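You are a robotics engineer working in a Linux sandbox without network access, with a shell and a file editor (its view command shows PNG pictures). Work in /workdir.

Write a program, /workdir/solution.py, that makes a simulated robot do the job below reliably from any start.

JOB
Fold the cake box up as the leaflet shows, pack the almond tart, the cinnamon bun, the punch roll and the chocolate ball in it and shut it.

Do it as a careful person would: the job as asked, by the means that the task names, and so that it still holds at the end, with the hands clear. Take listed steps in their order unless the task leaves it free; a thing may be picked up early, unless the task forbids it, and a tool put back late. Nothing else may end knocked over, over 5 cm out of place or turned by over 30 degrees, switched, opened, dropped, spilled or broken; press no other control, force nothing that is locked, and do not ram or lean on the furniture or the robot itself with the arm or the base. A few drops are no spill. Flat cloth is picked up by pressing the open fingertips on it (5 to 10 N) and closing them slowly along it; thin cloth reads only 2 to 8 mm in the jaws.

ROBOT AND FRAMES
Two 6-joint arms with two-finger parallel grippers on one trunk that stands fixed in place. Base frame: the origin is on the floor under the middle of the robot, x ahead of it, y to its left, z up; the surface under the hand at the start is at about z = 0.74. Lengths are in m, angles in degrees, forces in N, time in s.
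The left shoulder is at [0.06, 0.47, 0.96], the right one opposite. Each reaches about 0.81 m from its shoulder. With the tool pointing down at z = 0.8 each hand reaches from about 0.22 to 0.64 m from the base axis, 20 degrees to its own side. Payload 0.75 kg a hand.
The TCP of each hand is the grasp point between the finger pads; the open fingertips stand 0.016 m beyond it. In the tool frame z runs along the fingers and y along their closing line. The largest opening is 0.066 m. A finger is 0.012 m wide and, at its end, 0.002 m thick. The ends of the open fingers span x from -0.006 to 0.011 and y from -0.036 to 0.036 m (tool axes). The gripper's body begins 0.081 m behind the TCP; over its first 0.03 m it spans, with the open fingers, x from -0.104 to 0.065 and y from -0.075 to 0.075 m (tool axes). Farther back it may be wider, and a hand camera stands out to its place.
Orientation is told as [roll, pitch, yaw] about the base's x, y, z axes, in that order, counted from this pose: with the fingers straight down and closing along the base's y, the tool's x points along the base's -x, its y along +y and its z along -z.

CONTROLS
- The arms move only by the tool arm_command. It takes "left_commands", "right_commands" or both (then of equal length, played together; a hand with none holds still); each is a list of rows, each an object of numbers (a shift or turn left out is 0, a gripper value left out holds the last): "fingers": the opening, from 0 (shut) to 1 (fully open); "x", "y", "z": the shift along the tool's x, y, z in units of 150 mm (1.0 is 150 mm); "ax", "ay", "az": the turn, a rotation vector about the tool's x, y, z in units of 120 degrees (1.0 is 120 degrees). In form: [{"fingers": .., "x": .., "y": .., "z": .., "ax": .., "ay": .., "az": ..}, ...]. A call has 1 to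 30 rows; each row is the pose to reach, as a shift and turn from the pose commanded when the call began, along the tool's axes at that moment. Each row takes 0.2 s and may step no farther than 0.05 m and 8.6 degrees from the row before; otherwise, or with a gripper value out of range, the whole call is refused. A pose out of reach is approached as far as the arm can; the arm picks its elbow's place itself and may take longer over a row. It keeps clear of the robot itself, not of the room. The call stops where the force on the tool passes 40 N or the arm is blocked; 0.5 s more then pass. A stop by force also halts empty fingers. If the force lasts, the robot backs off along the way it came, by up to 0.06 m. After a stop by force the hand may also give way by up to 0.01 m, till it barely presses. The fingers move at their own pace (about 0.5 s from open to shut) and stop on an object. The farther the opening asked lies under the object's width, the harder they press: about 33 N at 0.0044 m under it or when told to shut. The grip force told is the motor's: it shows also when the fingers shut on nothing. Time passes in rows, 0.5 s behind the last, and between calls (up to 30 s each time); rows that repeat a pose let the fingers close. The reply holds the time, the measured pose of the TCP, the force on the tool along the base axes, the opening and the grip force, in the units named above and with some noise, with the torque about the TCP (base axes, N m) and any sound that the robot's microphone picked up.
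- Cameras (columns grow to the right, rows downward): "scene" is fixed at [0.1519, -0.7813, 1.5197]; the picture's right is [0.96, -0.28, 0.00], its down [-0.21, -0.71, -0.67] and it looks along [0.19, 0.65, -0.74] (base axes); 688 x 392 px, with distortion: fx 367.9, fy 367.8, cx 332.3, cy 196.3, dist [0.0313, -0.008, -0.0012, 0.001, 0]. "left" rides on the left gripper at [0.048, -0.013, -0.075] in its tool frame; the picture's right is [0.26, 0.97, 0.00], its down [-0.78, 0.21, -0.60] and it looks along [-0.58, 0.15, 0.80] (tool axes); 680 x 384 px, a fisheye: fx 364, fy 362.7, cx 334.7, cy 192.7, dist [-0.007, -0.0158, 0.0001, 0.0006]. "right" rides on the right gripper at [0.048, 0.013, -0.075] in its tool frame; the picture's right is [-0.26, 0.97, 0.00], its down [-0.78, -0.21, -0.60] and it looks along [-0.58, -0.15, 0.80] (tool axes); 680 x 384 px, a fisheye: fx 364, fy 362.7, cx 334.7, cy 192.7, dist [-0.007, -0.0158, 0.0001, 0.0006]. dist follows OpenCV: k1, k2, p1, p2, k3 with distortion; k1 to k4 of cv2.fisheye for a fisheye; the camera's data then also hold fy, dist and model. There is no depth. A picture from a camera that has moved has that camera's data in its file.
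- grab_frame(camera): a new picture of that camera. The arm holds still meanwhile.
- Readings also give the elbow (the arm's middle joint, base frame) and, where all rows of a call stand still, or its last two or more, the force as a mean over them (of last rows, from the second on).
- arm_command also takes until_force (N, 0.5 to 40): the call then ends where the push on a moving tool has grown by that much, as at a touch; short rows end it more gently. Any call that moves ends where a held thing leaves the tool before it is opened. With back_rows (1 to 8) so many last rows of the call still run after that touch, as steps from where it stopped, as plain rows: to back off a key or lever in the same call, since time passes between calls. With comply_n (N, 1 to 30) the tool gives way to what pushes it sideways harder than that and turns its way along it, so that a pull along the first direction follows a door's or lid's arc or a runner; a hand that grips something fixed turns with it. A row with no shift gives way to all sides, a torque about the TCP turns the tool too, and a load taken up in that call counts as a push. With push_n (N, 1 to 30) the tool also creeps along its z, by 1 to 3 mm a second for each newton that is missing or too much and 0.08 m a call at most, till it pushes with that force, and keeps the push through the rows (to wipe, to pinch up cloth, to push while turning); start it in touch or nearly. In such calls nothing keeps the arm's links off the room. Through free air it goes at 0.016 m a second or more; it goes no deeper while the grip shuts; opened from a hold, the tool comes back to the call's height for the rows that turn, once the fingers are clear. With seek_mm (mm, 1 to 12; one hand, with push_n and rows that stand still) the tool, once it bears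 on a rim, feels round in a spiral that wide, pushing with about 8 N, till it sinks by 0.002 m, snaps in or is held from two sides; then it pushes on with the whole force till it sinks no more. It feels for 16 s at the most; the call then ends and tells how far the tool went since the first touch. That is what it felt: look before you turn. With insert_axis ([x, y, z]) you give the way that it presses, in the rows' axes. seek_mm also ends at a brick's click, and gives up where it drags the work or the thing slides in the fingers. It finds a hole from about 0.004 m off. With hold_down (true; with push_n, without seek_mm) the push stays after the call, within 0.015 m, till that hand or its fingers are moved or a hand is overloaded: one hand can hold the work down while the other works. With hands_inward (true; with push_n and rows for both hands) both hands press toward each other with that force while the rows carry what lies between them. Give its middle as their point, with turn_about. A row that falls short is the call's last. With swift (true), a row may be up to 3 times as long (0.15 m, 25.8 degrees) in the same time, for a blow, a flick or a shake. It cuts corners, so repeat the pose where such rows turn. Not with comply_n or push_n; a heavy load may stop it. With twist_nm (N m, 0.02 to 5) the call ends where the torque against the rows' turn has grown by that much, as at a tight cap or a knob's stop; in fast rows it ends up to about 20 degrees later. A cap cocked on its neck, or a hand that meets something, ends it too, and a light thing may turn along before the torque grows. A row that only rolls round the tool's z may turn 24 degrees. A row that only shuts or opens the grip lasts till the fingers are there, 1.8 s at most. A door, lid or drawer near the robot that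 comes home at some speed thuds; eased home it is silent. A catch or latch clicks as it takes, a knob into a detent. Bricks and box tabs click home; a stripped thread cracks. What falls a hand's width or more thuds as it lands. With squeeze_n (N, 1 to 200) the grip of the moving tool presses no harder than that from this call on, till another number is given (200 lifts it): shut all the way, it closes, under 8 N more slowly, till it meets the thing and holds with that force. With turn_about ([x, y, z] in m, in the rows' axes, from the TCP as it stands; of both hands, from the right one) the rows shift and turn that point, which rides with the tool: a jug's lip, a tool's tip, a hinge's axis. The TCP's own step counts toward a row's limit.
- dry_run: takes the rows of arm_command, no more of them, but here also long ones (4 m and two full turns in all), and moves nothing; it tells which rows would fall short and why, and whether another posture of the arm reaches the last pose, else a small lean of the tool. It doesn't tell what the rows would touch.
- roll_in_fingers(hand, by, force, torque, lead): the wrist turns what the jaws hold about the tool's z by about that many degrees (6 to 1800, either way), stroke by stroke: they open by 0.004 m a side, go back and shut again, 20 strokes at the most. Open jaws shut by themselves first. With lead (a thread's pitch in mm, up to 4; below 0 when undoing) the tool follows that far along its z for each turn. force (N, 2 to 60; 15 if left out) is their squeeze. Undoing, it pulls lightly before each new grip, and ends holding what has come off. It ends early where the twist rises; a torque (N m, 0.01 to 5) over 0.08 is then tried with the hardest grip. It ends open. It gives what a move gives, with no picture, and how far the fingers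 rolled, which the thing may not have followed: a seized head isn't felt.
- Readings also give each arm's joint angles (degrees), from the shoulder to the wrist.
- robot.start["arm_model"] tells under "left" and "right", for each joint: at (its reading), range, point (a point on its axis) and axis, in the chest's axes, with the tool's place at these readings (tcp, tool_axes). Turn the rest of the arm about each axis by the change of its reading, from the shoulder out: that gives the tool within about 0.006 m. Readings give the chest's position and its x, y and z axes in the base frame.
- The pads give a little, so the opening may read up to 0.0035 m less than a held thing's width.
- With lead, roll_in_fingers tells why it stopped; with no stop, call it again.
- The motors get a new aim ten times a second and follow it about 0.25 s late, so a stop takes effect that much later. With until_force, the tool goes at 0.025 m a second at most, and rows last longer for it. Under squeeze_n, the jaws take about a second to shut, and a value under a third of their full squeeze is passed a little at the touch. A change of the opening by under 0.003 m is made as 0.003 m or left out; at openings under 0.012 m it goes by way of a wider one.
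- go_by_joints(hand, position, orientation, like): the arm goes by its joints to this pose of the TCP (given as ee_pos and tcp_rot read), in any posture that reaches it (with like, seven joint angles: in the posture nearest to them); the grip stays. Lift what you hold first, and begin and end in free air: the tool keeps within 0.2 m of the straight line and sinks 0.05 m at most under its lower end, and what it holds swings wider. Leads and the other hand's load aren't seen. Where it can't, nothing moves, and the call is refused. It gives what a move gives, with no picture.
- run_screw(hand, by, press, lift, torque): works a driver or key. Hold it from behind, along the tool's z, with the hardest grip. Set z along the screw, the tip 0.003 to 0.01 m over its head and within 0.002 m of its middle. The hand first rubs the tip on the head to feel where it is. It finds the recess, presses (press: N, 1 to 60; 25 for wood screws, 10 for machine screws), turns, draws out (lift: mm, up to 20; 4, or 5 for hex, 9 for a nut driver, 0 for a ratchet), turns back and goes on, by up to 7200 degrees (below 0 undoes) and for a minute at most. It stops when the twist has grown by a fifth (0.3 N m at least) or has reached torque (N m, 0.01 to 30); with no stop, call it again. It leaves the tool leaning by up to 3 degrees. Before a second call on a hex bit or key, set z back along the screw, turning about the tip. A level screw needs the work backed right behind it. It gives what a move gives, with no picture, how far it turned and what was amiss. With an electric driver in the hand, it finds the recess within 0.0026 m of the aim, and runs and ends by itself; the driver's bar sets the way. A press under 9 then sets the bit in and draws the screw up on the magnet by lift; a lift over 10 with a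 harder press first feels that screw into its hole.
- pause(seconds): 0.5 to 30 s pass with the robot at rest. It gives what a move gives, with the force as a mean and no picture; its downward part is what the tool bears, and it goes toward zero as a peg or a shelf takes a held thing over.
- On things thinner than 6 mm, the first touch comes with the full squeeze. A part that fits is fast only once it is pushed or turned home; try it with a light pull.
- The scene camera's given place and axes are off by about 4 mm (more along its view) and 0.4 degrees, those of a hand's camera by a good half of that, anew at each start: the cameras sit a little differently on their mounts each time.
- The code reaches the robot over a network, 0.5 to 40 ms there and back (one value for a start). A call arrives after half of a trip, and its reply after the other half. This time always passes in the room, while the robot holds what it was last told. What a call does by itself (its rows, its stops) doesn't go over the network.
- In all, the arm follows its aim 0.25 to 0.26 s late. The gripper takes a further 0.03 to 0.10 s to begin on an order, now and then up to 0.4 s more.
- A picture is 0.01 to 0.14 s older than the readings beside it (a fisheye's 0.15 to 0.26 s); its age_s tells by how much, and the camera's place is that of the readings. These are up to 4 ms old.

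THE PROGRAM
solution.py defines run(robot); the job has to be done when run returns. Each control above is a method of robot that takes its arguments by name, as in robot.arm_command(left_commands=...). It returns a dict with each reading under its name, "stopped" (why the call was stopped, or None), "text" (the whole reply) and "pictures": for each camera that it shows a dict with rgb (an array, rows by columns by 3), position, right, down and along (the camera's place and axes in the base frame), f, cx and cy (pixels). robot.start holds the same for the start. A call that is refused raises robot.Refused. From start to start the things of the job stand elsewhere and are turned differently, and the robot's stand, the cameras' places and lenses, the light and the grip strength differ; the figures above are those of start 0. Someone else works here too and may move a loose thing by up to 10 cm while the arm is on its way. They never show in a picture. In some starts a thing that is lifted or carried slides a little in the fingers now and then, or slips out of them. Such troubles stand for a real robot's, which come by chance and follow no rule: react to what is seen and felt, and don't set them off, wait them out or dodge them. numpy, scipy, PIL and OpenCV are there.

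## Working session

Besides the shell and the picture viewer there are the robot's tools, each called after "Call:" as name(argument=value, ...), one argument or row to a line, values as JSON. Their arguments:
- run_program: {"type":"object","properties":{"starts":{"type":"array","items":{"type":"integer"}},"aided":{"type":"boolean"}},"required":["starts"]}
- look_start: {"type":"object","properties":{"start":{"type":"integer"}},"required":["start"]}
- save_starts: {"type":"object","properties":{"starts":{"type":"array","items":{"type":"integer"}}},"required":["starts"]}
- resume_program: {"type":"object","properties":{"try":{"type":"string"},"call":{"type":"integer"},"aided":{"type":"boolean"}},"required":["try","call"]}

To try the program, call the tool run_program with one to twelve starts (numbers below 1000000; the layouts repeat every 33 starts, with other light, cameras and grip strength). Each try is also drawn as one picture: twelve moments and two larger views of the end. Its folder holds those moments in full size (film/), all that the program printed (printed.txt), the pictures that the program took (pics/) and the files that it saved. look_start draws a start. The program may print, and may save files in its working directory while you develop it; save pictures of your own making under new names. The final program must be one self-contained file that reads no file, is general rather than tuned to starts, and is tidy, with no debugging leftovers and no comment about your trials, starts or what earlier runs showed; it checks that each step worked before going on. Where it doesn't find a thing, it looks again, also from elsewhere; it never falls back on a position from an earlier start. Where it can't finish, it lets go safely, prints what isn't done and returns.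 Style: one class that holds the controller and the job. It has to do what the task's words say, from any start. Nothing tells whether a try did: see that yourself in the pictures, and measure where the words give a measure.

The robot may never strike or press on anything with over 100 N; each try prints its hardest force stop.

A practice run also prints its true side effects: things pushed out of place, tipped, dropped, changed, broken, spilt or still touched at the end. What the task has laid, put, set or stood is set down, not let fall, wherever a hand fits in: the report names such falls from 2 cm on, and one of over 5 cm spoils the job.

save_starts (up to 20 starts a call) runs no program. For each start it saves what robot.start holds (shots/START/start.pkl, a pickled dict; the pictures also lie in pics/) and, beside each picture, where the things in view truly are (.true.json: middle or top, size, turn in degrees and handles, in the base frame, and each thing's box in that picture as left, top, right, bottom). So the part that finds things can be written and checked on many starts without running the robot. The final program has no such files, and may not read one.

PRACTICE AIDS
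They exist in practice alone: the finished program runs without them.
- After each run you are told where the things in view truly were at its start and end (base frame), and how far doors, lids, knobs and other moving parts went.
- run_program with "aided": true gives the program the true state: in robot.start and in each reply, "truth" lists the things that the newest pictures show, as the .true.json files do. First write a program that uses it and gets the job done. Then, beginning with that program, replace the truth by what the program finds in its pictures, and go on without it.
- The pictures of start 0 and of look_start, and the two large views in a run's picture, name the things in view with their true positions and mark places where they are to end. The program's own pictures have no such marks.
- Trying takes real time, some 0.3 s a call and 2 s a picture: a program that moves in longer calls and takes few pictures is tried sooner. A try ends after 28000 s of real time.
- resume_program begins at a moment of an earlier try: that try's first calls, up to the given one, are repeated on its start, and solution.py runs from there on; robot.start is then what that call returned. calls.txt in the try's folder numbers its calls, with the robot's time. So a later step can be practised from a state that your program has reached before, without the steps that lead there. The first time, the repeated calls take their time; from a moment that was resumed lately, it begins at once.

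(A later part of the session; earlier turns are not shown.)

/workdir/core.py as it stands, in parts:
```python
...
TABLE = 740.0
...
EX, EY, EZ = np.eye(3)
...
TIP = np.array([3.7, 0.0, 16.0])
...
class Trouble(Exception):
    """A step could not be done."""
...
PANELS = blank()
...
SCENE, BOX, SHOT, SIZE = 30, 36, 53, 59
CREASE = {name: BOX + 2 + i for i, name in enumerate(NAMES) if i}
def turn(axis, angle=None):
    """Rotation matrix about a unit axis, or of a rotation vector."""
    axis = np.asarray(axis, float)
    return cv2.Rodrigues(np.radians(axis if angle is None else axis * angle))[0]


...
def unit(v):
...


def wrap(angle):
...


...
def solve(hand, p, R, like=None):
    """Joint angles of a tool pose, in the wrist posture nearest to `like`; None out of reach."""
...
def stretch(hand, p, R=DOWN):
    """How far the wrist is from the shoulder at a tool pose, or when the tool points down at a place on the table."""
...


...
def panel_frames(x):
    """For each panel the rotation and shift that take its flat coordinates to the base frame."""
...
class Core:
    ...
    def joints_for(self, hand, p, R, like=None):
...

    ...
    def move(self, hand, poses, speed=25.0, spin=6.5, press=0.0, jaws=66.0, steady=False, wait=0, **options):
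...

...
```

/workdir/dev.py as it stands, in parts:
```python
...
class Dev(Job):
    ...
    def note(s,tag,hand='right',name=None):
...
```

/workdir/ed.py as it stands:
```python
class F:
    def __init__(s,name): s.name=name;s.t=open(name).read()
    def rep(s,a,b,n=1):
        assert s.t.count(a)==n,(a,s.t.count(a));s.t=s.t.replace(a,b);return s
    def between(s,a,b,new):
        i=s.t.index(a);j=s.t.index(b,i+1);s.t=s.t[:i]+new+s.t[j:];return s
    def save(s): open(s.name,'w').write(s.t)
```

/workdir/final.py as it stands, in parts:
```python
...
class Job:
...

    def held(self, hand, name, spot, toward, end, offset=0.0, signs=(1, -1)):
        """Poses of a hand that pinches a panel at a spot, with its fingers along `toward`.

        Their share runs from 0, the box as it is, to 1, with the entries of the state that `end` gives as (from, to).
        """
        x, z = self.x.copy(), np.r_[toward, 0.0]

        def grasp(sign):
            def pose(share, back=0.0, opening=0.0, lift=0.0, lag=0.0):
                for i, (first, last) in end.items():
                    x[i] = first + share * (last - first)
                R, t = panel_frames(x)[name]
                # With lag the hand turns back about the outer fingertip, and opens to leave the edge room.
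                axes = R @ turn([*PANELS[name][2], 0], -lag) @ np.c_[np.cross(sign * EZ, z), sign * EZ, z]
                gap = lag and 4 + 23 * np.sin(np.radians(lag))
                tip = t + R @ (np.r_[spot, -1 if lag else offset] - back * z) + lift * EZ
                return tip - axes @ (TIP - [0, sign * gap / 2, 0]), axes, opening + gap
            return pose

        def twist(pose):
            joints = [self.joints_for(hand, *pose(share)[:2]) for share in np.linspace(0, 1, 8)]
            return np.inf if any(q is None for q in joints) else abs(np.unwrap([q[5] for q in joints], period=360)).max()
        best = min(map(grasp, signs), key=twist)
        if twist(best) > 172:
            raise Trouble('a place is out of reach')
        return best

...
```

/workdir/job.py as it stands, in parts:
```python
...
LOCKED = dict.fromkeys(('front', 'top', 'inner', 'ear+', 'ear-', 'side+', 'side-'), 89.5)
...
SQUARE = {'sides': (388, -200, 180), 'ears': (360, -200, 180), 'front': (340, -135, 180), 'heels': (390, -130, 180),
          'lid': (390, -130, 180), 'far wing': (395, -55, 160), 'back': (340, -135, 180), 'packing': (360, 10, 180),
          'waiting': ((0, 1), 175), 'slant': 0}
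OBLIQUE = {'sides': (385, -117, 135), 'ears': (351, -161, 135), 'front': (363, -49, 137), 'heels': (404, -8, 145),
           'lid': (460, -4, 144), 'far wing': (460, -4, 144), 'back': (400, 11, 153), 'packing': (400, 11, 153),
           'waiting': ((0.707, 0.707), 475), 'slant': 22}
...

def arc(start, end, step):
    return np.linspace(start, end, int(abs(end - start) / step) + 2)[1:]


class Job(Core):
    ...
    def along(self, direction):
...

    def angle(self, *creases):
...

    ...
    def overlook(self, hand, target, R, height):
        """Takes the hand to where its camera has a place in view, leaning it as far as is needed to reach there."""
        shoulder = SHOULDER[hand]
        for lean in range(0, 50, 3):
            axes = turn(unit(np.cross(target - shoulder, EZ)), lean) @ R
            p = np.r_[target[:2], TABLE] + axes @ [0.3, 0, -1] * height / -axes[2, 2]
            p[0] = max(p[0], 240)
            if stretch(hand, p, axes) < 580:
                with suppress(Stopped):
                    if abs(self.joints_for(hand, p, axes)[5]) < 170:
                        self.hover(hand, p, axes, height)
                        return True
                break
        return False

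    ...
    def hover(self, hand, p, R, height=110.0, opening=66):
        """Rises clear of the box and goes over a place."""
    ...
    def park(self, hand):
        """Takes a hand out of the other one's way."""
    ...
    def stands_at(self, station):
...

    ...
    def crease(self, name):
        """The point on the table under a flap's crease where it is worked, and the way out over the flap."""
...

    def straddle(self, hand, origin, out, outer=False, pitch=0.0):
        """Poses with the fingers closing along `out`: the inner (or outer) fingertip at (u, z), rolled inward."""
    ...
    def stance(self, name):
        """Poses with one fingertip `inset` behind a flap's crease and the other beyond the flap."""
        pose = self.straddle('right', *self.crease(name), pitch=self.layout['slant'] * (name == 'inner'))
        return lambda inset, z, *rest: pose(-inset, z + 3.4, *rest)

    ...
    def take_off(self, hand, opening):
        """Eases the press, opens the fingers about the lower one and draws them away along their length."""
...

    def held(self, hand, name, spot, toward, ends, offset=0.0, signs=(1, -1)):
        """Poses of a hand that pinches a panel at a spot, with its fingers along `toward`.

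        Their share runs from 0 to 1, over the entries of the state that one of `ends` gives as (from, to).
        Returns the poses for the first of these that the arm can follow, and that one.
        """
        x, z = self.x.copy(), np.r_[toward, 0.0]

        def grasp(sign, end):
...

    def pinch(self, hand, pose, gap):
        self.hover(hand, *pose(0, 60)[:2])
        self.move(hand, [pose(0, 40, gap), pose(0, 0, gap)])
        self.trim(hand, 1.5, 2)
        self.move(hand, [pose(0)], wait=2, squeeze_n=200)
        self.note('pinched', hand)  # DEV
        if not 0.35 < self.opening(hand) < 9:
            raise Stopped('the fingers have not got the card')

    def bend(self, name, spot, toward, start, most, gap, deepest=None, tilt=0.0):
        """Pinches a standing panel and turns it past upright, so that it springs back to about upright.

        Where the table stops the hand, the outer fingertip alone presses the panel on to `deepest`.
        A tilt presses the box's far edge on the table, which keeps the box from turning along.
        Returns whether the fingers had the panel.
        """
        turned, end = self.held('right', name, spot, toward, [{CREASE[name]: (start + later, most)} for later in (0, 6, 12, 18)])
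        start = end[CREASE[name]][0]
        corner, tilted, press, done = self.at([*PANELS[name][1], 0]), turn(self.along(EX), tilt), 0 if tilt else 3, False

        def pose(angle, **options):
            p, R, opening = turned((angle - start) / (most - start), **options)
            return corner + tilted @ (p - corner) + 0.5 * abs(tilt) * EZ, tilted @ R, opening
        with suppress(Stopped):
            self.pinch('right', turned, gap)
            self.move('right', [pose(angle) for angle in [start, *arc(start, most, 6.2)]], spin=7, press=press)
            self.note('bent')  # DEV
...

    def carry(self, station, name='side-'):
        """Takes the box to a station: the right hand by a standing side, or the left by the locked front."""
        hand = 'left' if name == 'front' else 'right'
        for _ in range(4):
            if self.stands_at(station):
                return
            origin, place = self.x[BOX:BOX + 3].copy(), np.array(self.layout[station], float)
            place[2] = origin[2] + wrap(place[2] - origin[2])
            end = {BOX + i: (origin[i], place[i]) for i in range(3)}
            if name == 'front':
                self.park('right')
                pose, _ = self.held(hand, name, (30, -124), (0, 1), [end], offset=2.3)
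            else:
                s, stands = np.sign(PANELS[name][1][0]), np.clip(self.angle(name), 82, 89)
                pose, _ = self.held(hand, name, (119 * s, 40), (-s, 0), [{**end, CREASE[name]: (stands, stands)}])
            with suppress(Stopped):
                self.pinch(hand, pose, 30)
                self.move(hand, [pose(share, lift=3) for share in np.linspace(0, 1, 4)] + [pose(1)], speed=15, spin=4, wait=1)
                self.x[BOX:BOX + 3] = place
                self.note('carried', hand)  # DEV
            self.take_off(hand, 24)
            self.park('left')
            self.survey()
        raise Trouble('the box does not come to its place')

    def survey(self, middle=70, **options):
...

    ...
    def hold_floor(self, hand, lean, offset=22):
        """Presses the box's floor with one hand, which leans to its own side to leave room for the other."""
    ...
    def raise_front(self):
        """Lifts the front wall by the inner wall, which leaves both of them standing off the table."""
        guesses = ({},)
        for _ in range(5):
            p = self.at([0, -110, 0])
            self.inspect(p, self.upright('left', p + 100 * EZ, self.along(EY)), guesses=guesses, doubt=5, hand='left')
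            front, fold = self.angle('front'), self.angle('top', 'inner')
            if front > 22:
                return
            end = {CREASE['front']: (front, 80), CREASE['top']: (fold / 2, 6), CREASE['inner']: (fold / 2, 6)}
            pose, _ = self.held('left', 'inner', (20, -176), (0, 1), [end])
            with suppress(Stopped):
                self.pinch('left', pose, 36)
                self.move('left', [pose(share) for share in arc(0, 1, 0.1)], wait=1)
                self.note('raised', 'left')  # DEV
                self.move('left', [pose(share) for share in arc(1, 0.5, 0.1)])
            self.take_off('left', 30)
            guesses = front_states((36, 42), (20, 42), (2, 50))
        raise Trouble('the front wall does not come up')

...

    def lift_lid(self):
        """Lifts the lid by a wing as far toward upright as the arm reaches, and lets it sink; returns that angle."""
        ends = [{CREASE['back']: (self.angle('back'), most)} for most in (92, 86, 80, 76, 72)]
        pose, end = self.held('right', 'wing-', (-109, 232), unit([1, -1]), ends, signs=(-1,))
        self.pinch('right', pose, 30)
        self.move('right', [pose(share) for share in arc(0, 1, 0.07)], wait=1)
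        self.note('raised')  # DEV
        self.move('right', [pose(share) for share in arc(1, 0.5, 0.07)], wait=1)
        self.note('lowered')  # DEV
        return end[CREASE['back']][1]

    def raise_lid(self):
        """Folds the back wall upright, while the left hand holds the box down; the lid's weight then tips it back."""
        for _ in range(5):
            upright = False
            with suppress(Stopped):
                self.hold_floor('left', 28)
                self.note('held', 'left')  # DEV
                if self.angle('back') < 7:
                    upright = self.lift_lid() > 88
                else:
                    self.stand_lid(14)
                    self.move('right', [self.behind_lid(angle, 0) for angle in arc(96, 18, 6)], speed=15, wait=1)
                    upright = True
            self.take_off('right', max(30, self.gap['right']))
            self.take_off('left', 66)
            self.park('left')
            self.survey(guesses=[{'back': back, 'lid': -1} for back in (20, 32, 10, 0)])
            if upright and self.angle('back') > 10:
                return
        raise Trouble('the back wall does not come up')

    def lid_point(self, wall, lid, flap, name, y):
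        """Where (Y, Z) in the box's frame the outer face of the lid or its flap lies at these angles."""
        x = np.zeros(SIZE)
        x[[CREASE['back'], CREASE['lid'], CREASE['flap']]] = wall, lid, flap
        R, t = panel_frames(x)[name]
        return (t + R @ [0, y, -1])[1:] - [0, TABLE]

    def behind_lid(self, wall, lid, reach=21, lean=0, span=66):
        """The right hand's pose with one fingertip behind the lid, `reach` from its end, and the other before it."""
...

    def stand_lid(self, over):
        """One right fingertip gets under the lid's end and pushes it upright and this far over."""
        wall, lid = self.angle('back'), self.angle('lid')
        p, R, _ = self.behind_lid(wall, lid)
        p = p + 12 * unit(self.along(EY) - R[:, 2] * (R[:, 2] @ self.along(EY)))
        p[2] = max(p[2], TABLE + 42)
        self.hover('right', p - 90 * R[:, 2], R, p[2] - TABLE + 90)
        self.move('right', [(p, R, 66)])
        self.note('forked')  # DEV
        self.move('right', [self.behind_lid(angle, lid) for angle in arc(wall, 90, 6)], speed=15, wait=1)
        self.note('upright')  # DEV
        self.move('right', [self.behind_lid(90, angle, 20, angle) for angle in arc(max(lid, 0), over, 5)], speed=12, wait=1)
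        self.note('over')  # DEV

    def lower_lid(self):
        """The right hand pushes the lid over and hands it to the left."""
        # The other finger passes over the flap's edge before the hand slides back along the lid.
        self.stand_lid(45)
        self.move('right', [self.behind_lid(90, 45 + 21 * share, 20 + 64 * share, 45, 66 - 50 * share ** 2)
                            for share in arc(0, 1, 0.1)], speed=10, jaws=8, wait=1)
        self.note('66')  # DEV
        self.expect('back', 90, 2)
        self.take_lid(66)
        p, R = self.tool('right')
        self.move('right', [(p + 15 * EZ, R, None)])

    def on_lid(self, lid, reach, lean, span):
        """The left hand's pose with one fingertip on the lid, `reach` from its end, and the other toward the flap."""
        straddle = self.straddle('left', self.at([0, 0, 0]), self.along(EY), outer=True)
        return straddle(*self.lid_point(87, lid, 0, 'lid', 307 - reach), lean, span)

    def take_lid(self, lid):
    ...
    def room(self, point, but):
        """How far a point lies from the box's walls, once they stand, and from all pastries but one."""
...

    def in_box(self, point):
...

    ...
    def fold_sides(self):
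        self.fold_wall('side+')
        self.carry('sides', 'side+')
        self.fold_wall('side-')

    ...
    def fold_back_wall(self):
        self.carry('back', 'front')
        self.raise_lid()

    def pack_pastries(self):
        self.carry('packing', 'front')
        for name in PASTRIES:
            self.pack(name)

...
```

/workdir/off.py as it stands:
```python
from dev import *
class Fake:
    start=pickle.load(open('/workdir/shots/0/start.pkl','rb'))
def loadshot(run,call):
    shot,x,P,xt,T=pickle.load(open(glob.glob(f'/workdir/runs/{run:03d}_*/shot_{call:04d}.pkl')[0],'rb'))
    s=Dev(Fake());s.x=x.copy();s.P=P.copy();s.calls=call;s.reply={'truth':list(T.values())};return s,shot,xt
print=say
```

```bash
cd /workdir && python3 - <<'E'
from ed import F
f=F('job.py')
f.between("    def held(self, hand","    def pinch",'''    def held(self, hand, name, spot, toward, end, offset=0.0, signs=(1, -1)):
        """How far an arm has to stretch to pinch a panel at a spot, with its fingers along `toward`, and its poses.

        Their share runs from 0, the box as it is, to 1, with the entries of the state that `end` gives as (from, to).
        """
        x, z = self.x.copy(), np.r_[toward, 0.0]

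        def grasp(sign):
            def pose(share, back=0.0, opening=0.0, lift=0.0, lag=0.0):
                for i, (first, last) in end.items():
                    x[i] = first + share * (last - first)
                R, t = panel_frames(x)[name]
                # With lag the hand turns back about the outer fingertip, and opens to leave the edge room.
                axes = R @ turn([*PANELS[name][2], 0], -lag) @ np.c_[np.cross(sign * EZ, z), sign * EZ, z]
                gap = lag and 3 + 34 * np.sin(np.radians(lag))
                tip = t + R @ (np.r_[spot, -1 if lag else offset] - back * z) + lift * EZ
                return tip - axes @ (TIP - [0, sign * gap / 2, 0]), axes, opening + gap
            return pose

        def twist(pose):
            joints = [self.joints_for(hand, *pose(share)[:2]) for share in np.linspace(0, 1, 8)]
            return np.inf if any(q is None for q in joints) else abs(np.unwrap([q[5] for q in joints], period=360)).max()
        best = min(map(grasp, signs), key=twist)
        return max(stretch(hand, *best(share)[:2]) for share in (0, 0.5, 1)) if twist(best) < 172 else np.inf, best

''')
f.between("        turned, end = self.held('right', name, spot","        corner, tilted, press, done","""        turned, start = easiest((*self.held('right', name, spot, toward, {CREASE[name]: (first, most)}), first)
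                                for first in start + np.arange(0, 19, 6))
""")
f.between("    def carry(self","            with suppress(Stopped):\n                self.pinch(hand, pose, 30)",'''    def carrying(self, name, station):
        """The stretch, the poses and the hand for taking the box to a station by one of its walls."""
        origin, place = self.x[BOX:BOX + 3], np.array(self.layout[station], float)
        place[2] = origin[2] + wrap(place[2] - origin[2])
        end = {BOX + i: (origin[i], place[i]) for i in range(3)}
        if name == 'front':
            return *self.held('left', name, (30, -124), (0, 1), end, offset=2.3), 'left'
        s, stands = np.sign(PANELS[name][1][0]), np.clip(self.angle(name), 82, 89)
        return *self.held('right', name, (119 * s, 40), (-s, 0), {**end, CREASE[name]: (stands, stands)}), 'right'

    def carry(self, station, walls=('side-', 'side+')):
        """Takes the box to a station by the first of these walls that is in easy reach."""
        for _ in range(4):
            if self.stands_at(station):
                return
            pose, hand = easiest(self.carrying(name, station) for name in walls)
            if hand == 'left':
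                self.park('right')
''')
f.rep("self.x[BOX:BOX + 3] = place\n","self.x[BOX:BOX + 3] = self.layout[station]\n")
f.rep("pose, _ = self.held('left', 'inner', (20, -176), (0, 1), [end])","pose, = easiest([self.held('left', 'inner', (20, -176), (0, 1), end)])")
f.between("    def lift_lid(self):","    def lid_point",'''    def raise_lid(self):
        """Lifts the lid by a wing until the back wall is upright, and lets it sink back to where it stays.

        Where the arm does not reach that far, the lid trails behind the wall.
        """
        for _ in range(4):
            with suppress(Stopped):
                self.hold_floor('left', 28)
                self.note('held', 'left')  # DEV
                ends = [{CREASE['back']: (self.angle('back'), 92), CREASE['lid']: (self.angle('lid'), -trail)} for trail in range(0, 41, 5)]
                pose, = easiest(self.held('right', 'wing-', (-109, 232), unit([1, -1]), end, signs=(-1,)) for end in ends)
                self.pinch('right', pose, 30)
                self.move('right', [pose(share) for share in arc(0, 1, 0.07)], wait=1)
                self.note('raised')  # DEV
                self.move('right', [pose(share) for share in arc(1, 0.5, 0.07)], wait=1)
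                self.note('lowered')  # DEV
            self.take_off('right', 30)
            self.take_off('left', 66)
            self.park('left')
            self.survey(guesses=[{'back': back, 'lid': lid} for back, lid in ((20, -1), (32, -1), (20, -12), (10, -1), (0, 0))])
            if self.angle('back') > 10:
                return
        raise Trouble('the back wall does not come up')

''')
f.between("    def stand_lid(self, over):","        self.note('66')  # DEV",'''    def lower_lid(self):
        """One right fingertip gets under the lid's end, pushes the lid over and hands it to the left."""
        wall, lid = self.angle('back'), self.angle('lid')
        p, R, _ = self.behind_lid(wall, lid)
        p = p + 12 * unit(self.along(EY) - R[:, 2] * (R[:, 2] @ self.along(EY)))
        p[2] = max(p[2], TABLE + 42)
        self.hover('right', p - 90 * R[:, 2], R, p[2] - TABLE + 90)
        self.move('right', [(p, R, 66)])
        self.note('forked')  # DEV
        self.move('right', [self.behind_lid(angle, lid) for angle in arc(wall, 90, 6)], speed=15, wait=1)
        self.note('upright')  # DEV
        # The other finger passes over the flap's edge before the hand slides back along the lid.
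        self.move('right', [self.behind_lid(90, angle, 20, angle) for angle in arc(max(lid, 0), 45, 5)], speed=12, wait=1)
        self.note('over')  # DEV
        self.move('right', [self.behind_lid(90, 45 + 21 * share, 20 + 64 * share, 45, 66 - 50 * share ** 2)
                            for share in arc(0, 1, 0.1)], speed=10, jaws=8, wait=1)
''')
f.rep("self.carry('sides', 'side+')","self.carry('sides', ['side+'])").rep("self.carry('back', 'front')","self.carry('back', ['front', 'side+'])").rep("self.carry('packing', 'front')","self.carry('packing', ['front', 'side+'])")
f.rep('''def arc(start, end, step):''','''def easiest(choices):
    """The rest of the first (stretch, ...) that leaves the arm room to spare, or else of the one that leaves most."""
    needed, *rest = min(choices, key=lambda choice: max(choice[0], 590))
    if needed == np.inf:
        raise Trouble('a place is out of reach')
    return rest


def arc(start, end, step):''')
f.rep("""        pose = self.straddle('right', *self.crease(name), pitch=self.layout['slant'] * (name == 'inner'))
""","""        # A slanted hand works off the middle, so that it still rolls down between the ears.
        (origin, out), slant = self.crease(name), -0.6 * self.layout['slant'] * (name == 'inner')
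        pose = self.straddle('right', origin + 1.65 * slant * np.cross(EZ, out), out, pitch=slant)
""")
f.rep("'lid': (460, -4, 144), 'far wing': (460, -4, 144)","'lid': (484, -28, 137), 'far wing': (462, 0, 142)")
f.save()
E
cat > t26.py <<'E'
from off import *
s=Dev(Fake());s.layout=OBLIQUE
for st in ((351,-161,135),(340,-190,138),(331,-212,140)):
    s.x[BOX:BOX+3]=st;pose=s.stance('inner')
    for roll in (0,14,26,36,45):
        p,R,_=pose(7,0,roll,50);q=solve('right',p,R);rail=p+R@[0,0,-85]
        print(st,roll,q,round(stretch('right',p,R)),'tip',s.in_box(p+R@TIP),'rail',s.in_box(rail))
s.x[BOX:BOX+3]=OBLIQUE['back'];s.x[CREASE['wing-']]=89
for trail in range(0,41,5):
    print(trail,s.held('right','wing-',(-109,232),unit([1,-1]),{CREASE['back']:(0,92),CREASE['lid']:(0,-trail)},signs=(-1,))[0])
for n in LOCKED: s.x[CREASE[n]]=89
for L in (SQUARE,OBLIQUE):
  s.layout=L;k=list(L)[:8]
  for a,b in zip(k,k[1:]):
    s.x[BOX:BOX+3]=L[a];print(a,b,[np.round(s.carrying(n,b)[0]) for n in ('side-','side+','front')])
s.x[BOX:BOX+3]=SQUARE['back'];print(s.held('right','wing-',(-109,232),unit([1,-1]),{CREASE['back']:(0,92)},signs=(-1,))[0])
E
python3 t26.py
```

```text
(351, -161, 135) 0 [ 48.6  64.4  41.4 -13.6  75.4  97.2] 585 tip [ -21.8 -159.5] rail [  -2.3 -159.5]
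(351, -161, 135) 14 [ 48.9  51.4  67.9 -18.8  49.2 106.5] 533 tip [ -21.8 -158.8] rail [  -2.3 -134.8]
(351, -161, 135) 26 [ 49.3  45.1  83.1 -30.9  30.4 121.2] 490 tip [ -21.8 -157. ] rail [  -2.3 -113.5]
(351, -161, 135) 36 [ 49.6  42.2  93.1 -59.6  18.5 152.1] 458 tip [ -21.8 -154.8] rail [ -2.3 -96.5]
(351, -161, 135) 45 [  49.9   41.4  100.3 -108.6   17.6 -156.9] 432 tip [ -21.8 -152.2] rail [ -2.3 -82.1]
(340, -190, 138) 0 [ 48.3  56.   58.5 -14.4  66.3  96.2] 555 tip [ -21.8 -159.5] rail [  -2.3 -159.5]
(340, -190, 138) 14 [ 48.4  46.   78.9 -19.7  42.9 105.1] 503 tip [ -21.8 -158.8] rail [  -2.3 -134.8]
(340, -190, 138) 26 [ 48.4  40.7  92.4 -33.5  24.8 121.4] 460 tip [ -21.8 -157. ] rail [  -2.3 -113.5]
(340, -190, 138) 36 [ 48.4  38.4 101.5 -73.   14.1 162.9] 427 tip [ -21.8 -154.8] rail [ -2.3 -96.5]
(340, -190, 138) 45 [  48.5   38.   108.2 -128.8   17.5 -139.5] 402 tip [ -21.8 -152.2] rail [ -2.3 -82.1]
(331, -212, 140) 0 [ 48.1  51.   68.5 -15.1  60.8  95.5] 532 tip [ -21.8 -159.5] rail [  -2.3 -159.5]
(331, -212, 140) 14 [ 47.9  42.3  86.4 -20.6  38.6 104.2] 480 tip [ -21.8 -158.8] rail [  -2.3 -134.8]
(331, -212, 140) 26 [ 47.7  37.6  98.9 -36.3  20.8 122.3] 437 tip [ -21.8 -157. ] rail [  -2.3 -113.5]
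(331, -212, 140) 36 [ 47.5  35.7 107.5 -88.4  11.7 176.2] 404 tip [ -21.8 -154.8] rail [ -2.3 -96.5]
(331, -212, 140) 45 [  47.3   35.7  113.9 -142.4   18.7 -128.1] 379 tip [ -21.8 -152.2] rail [ -2.3 -82.1]
0 inf
5 inf
10 inf
15 inf
20 inf
25 604.0291259887507
30 580.660293039726
35 556.7199822798416
40 532.3257501283202
sides ears [np.float64(478.0), np.float64(337.0), np.float64(inf)]
ears front [np.float64(475.0), np.float64(357.0), np.float64(inf)]
front heels [np.float64(518.0), np.float64(390.0), np.float64(595.0)]
heels lid [np.float64(518.0), np.float64(390.0), np.float64(595.0)]
lid far wing [np.float64(537.0), np.float64(477.0), np.float64(595.0)]
far wing back [np.float64(537.0), np.float64(477.0), np.float64(576.0)]
back packing [np.float64(590.0), np.float64(493.0), np.float64(576.0)]
sides ears [np.float64(449.0), np.float64(457.0), np.float64(inf)]
ears front [np.float64(480.0), np.float64(503.0), np.float64(inf)]
front heels [np.float64(550.0), np.float64(545.0), np.float64(557.0)]
heels lid [np.float64(585.0), np.float64(582.0), np.float64(inf)]
lid far wing [np.float64(594.0), np.float64(586.0), np.float64(inf)]
far wing back [np.float64(594.0), np.float64(586.0), np.float64(582.0)]
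back packing [np.float64(574.0), np.float64(548.0), np.float64(514.0)]
573.1243984730244
```

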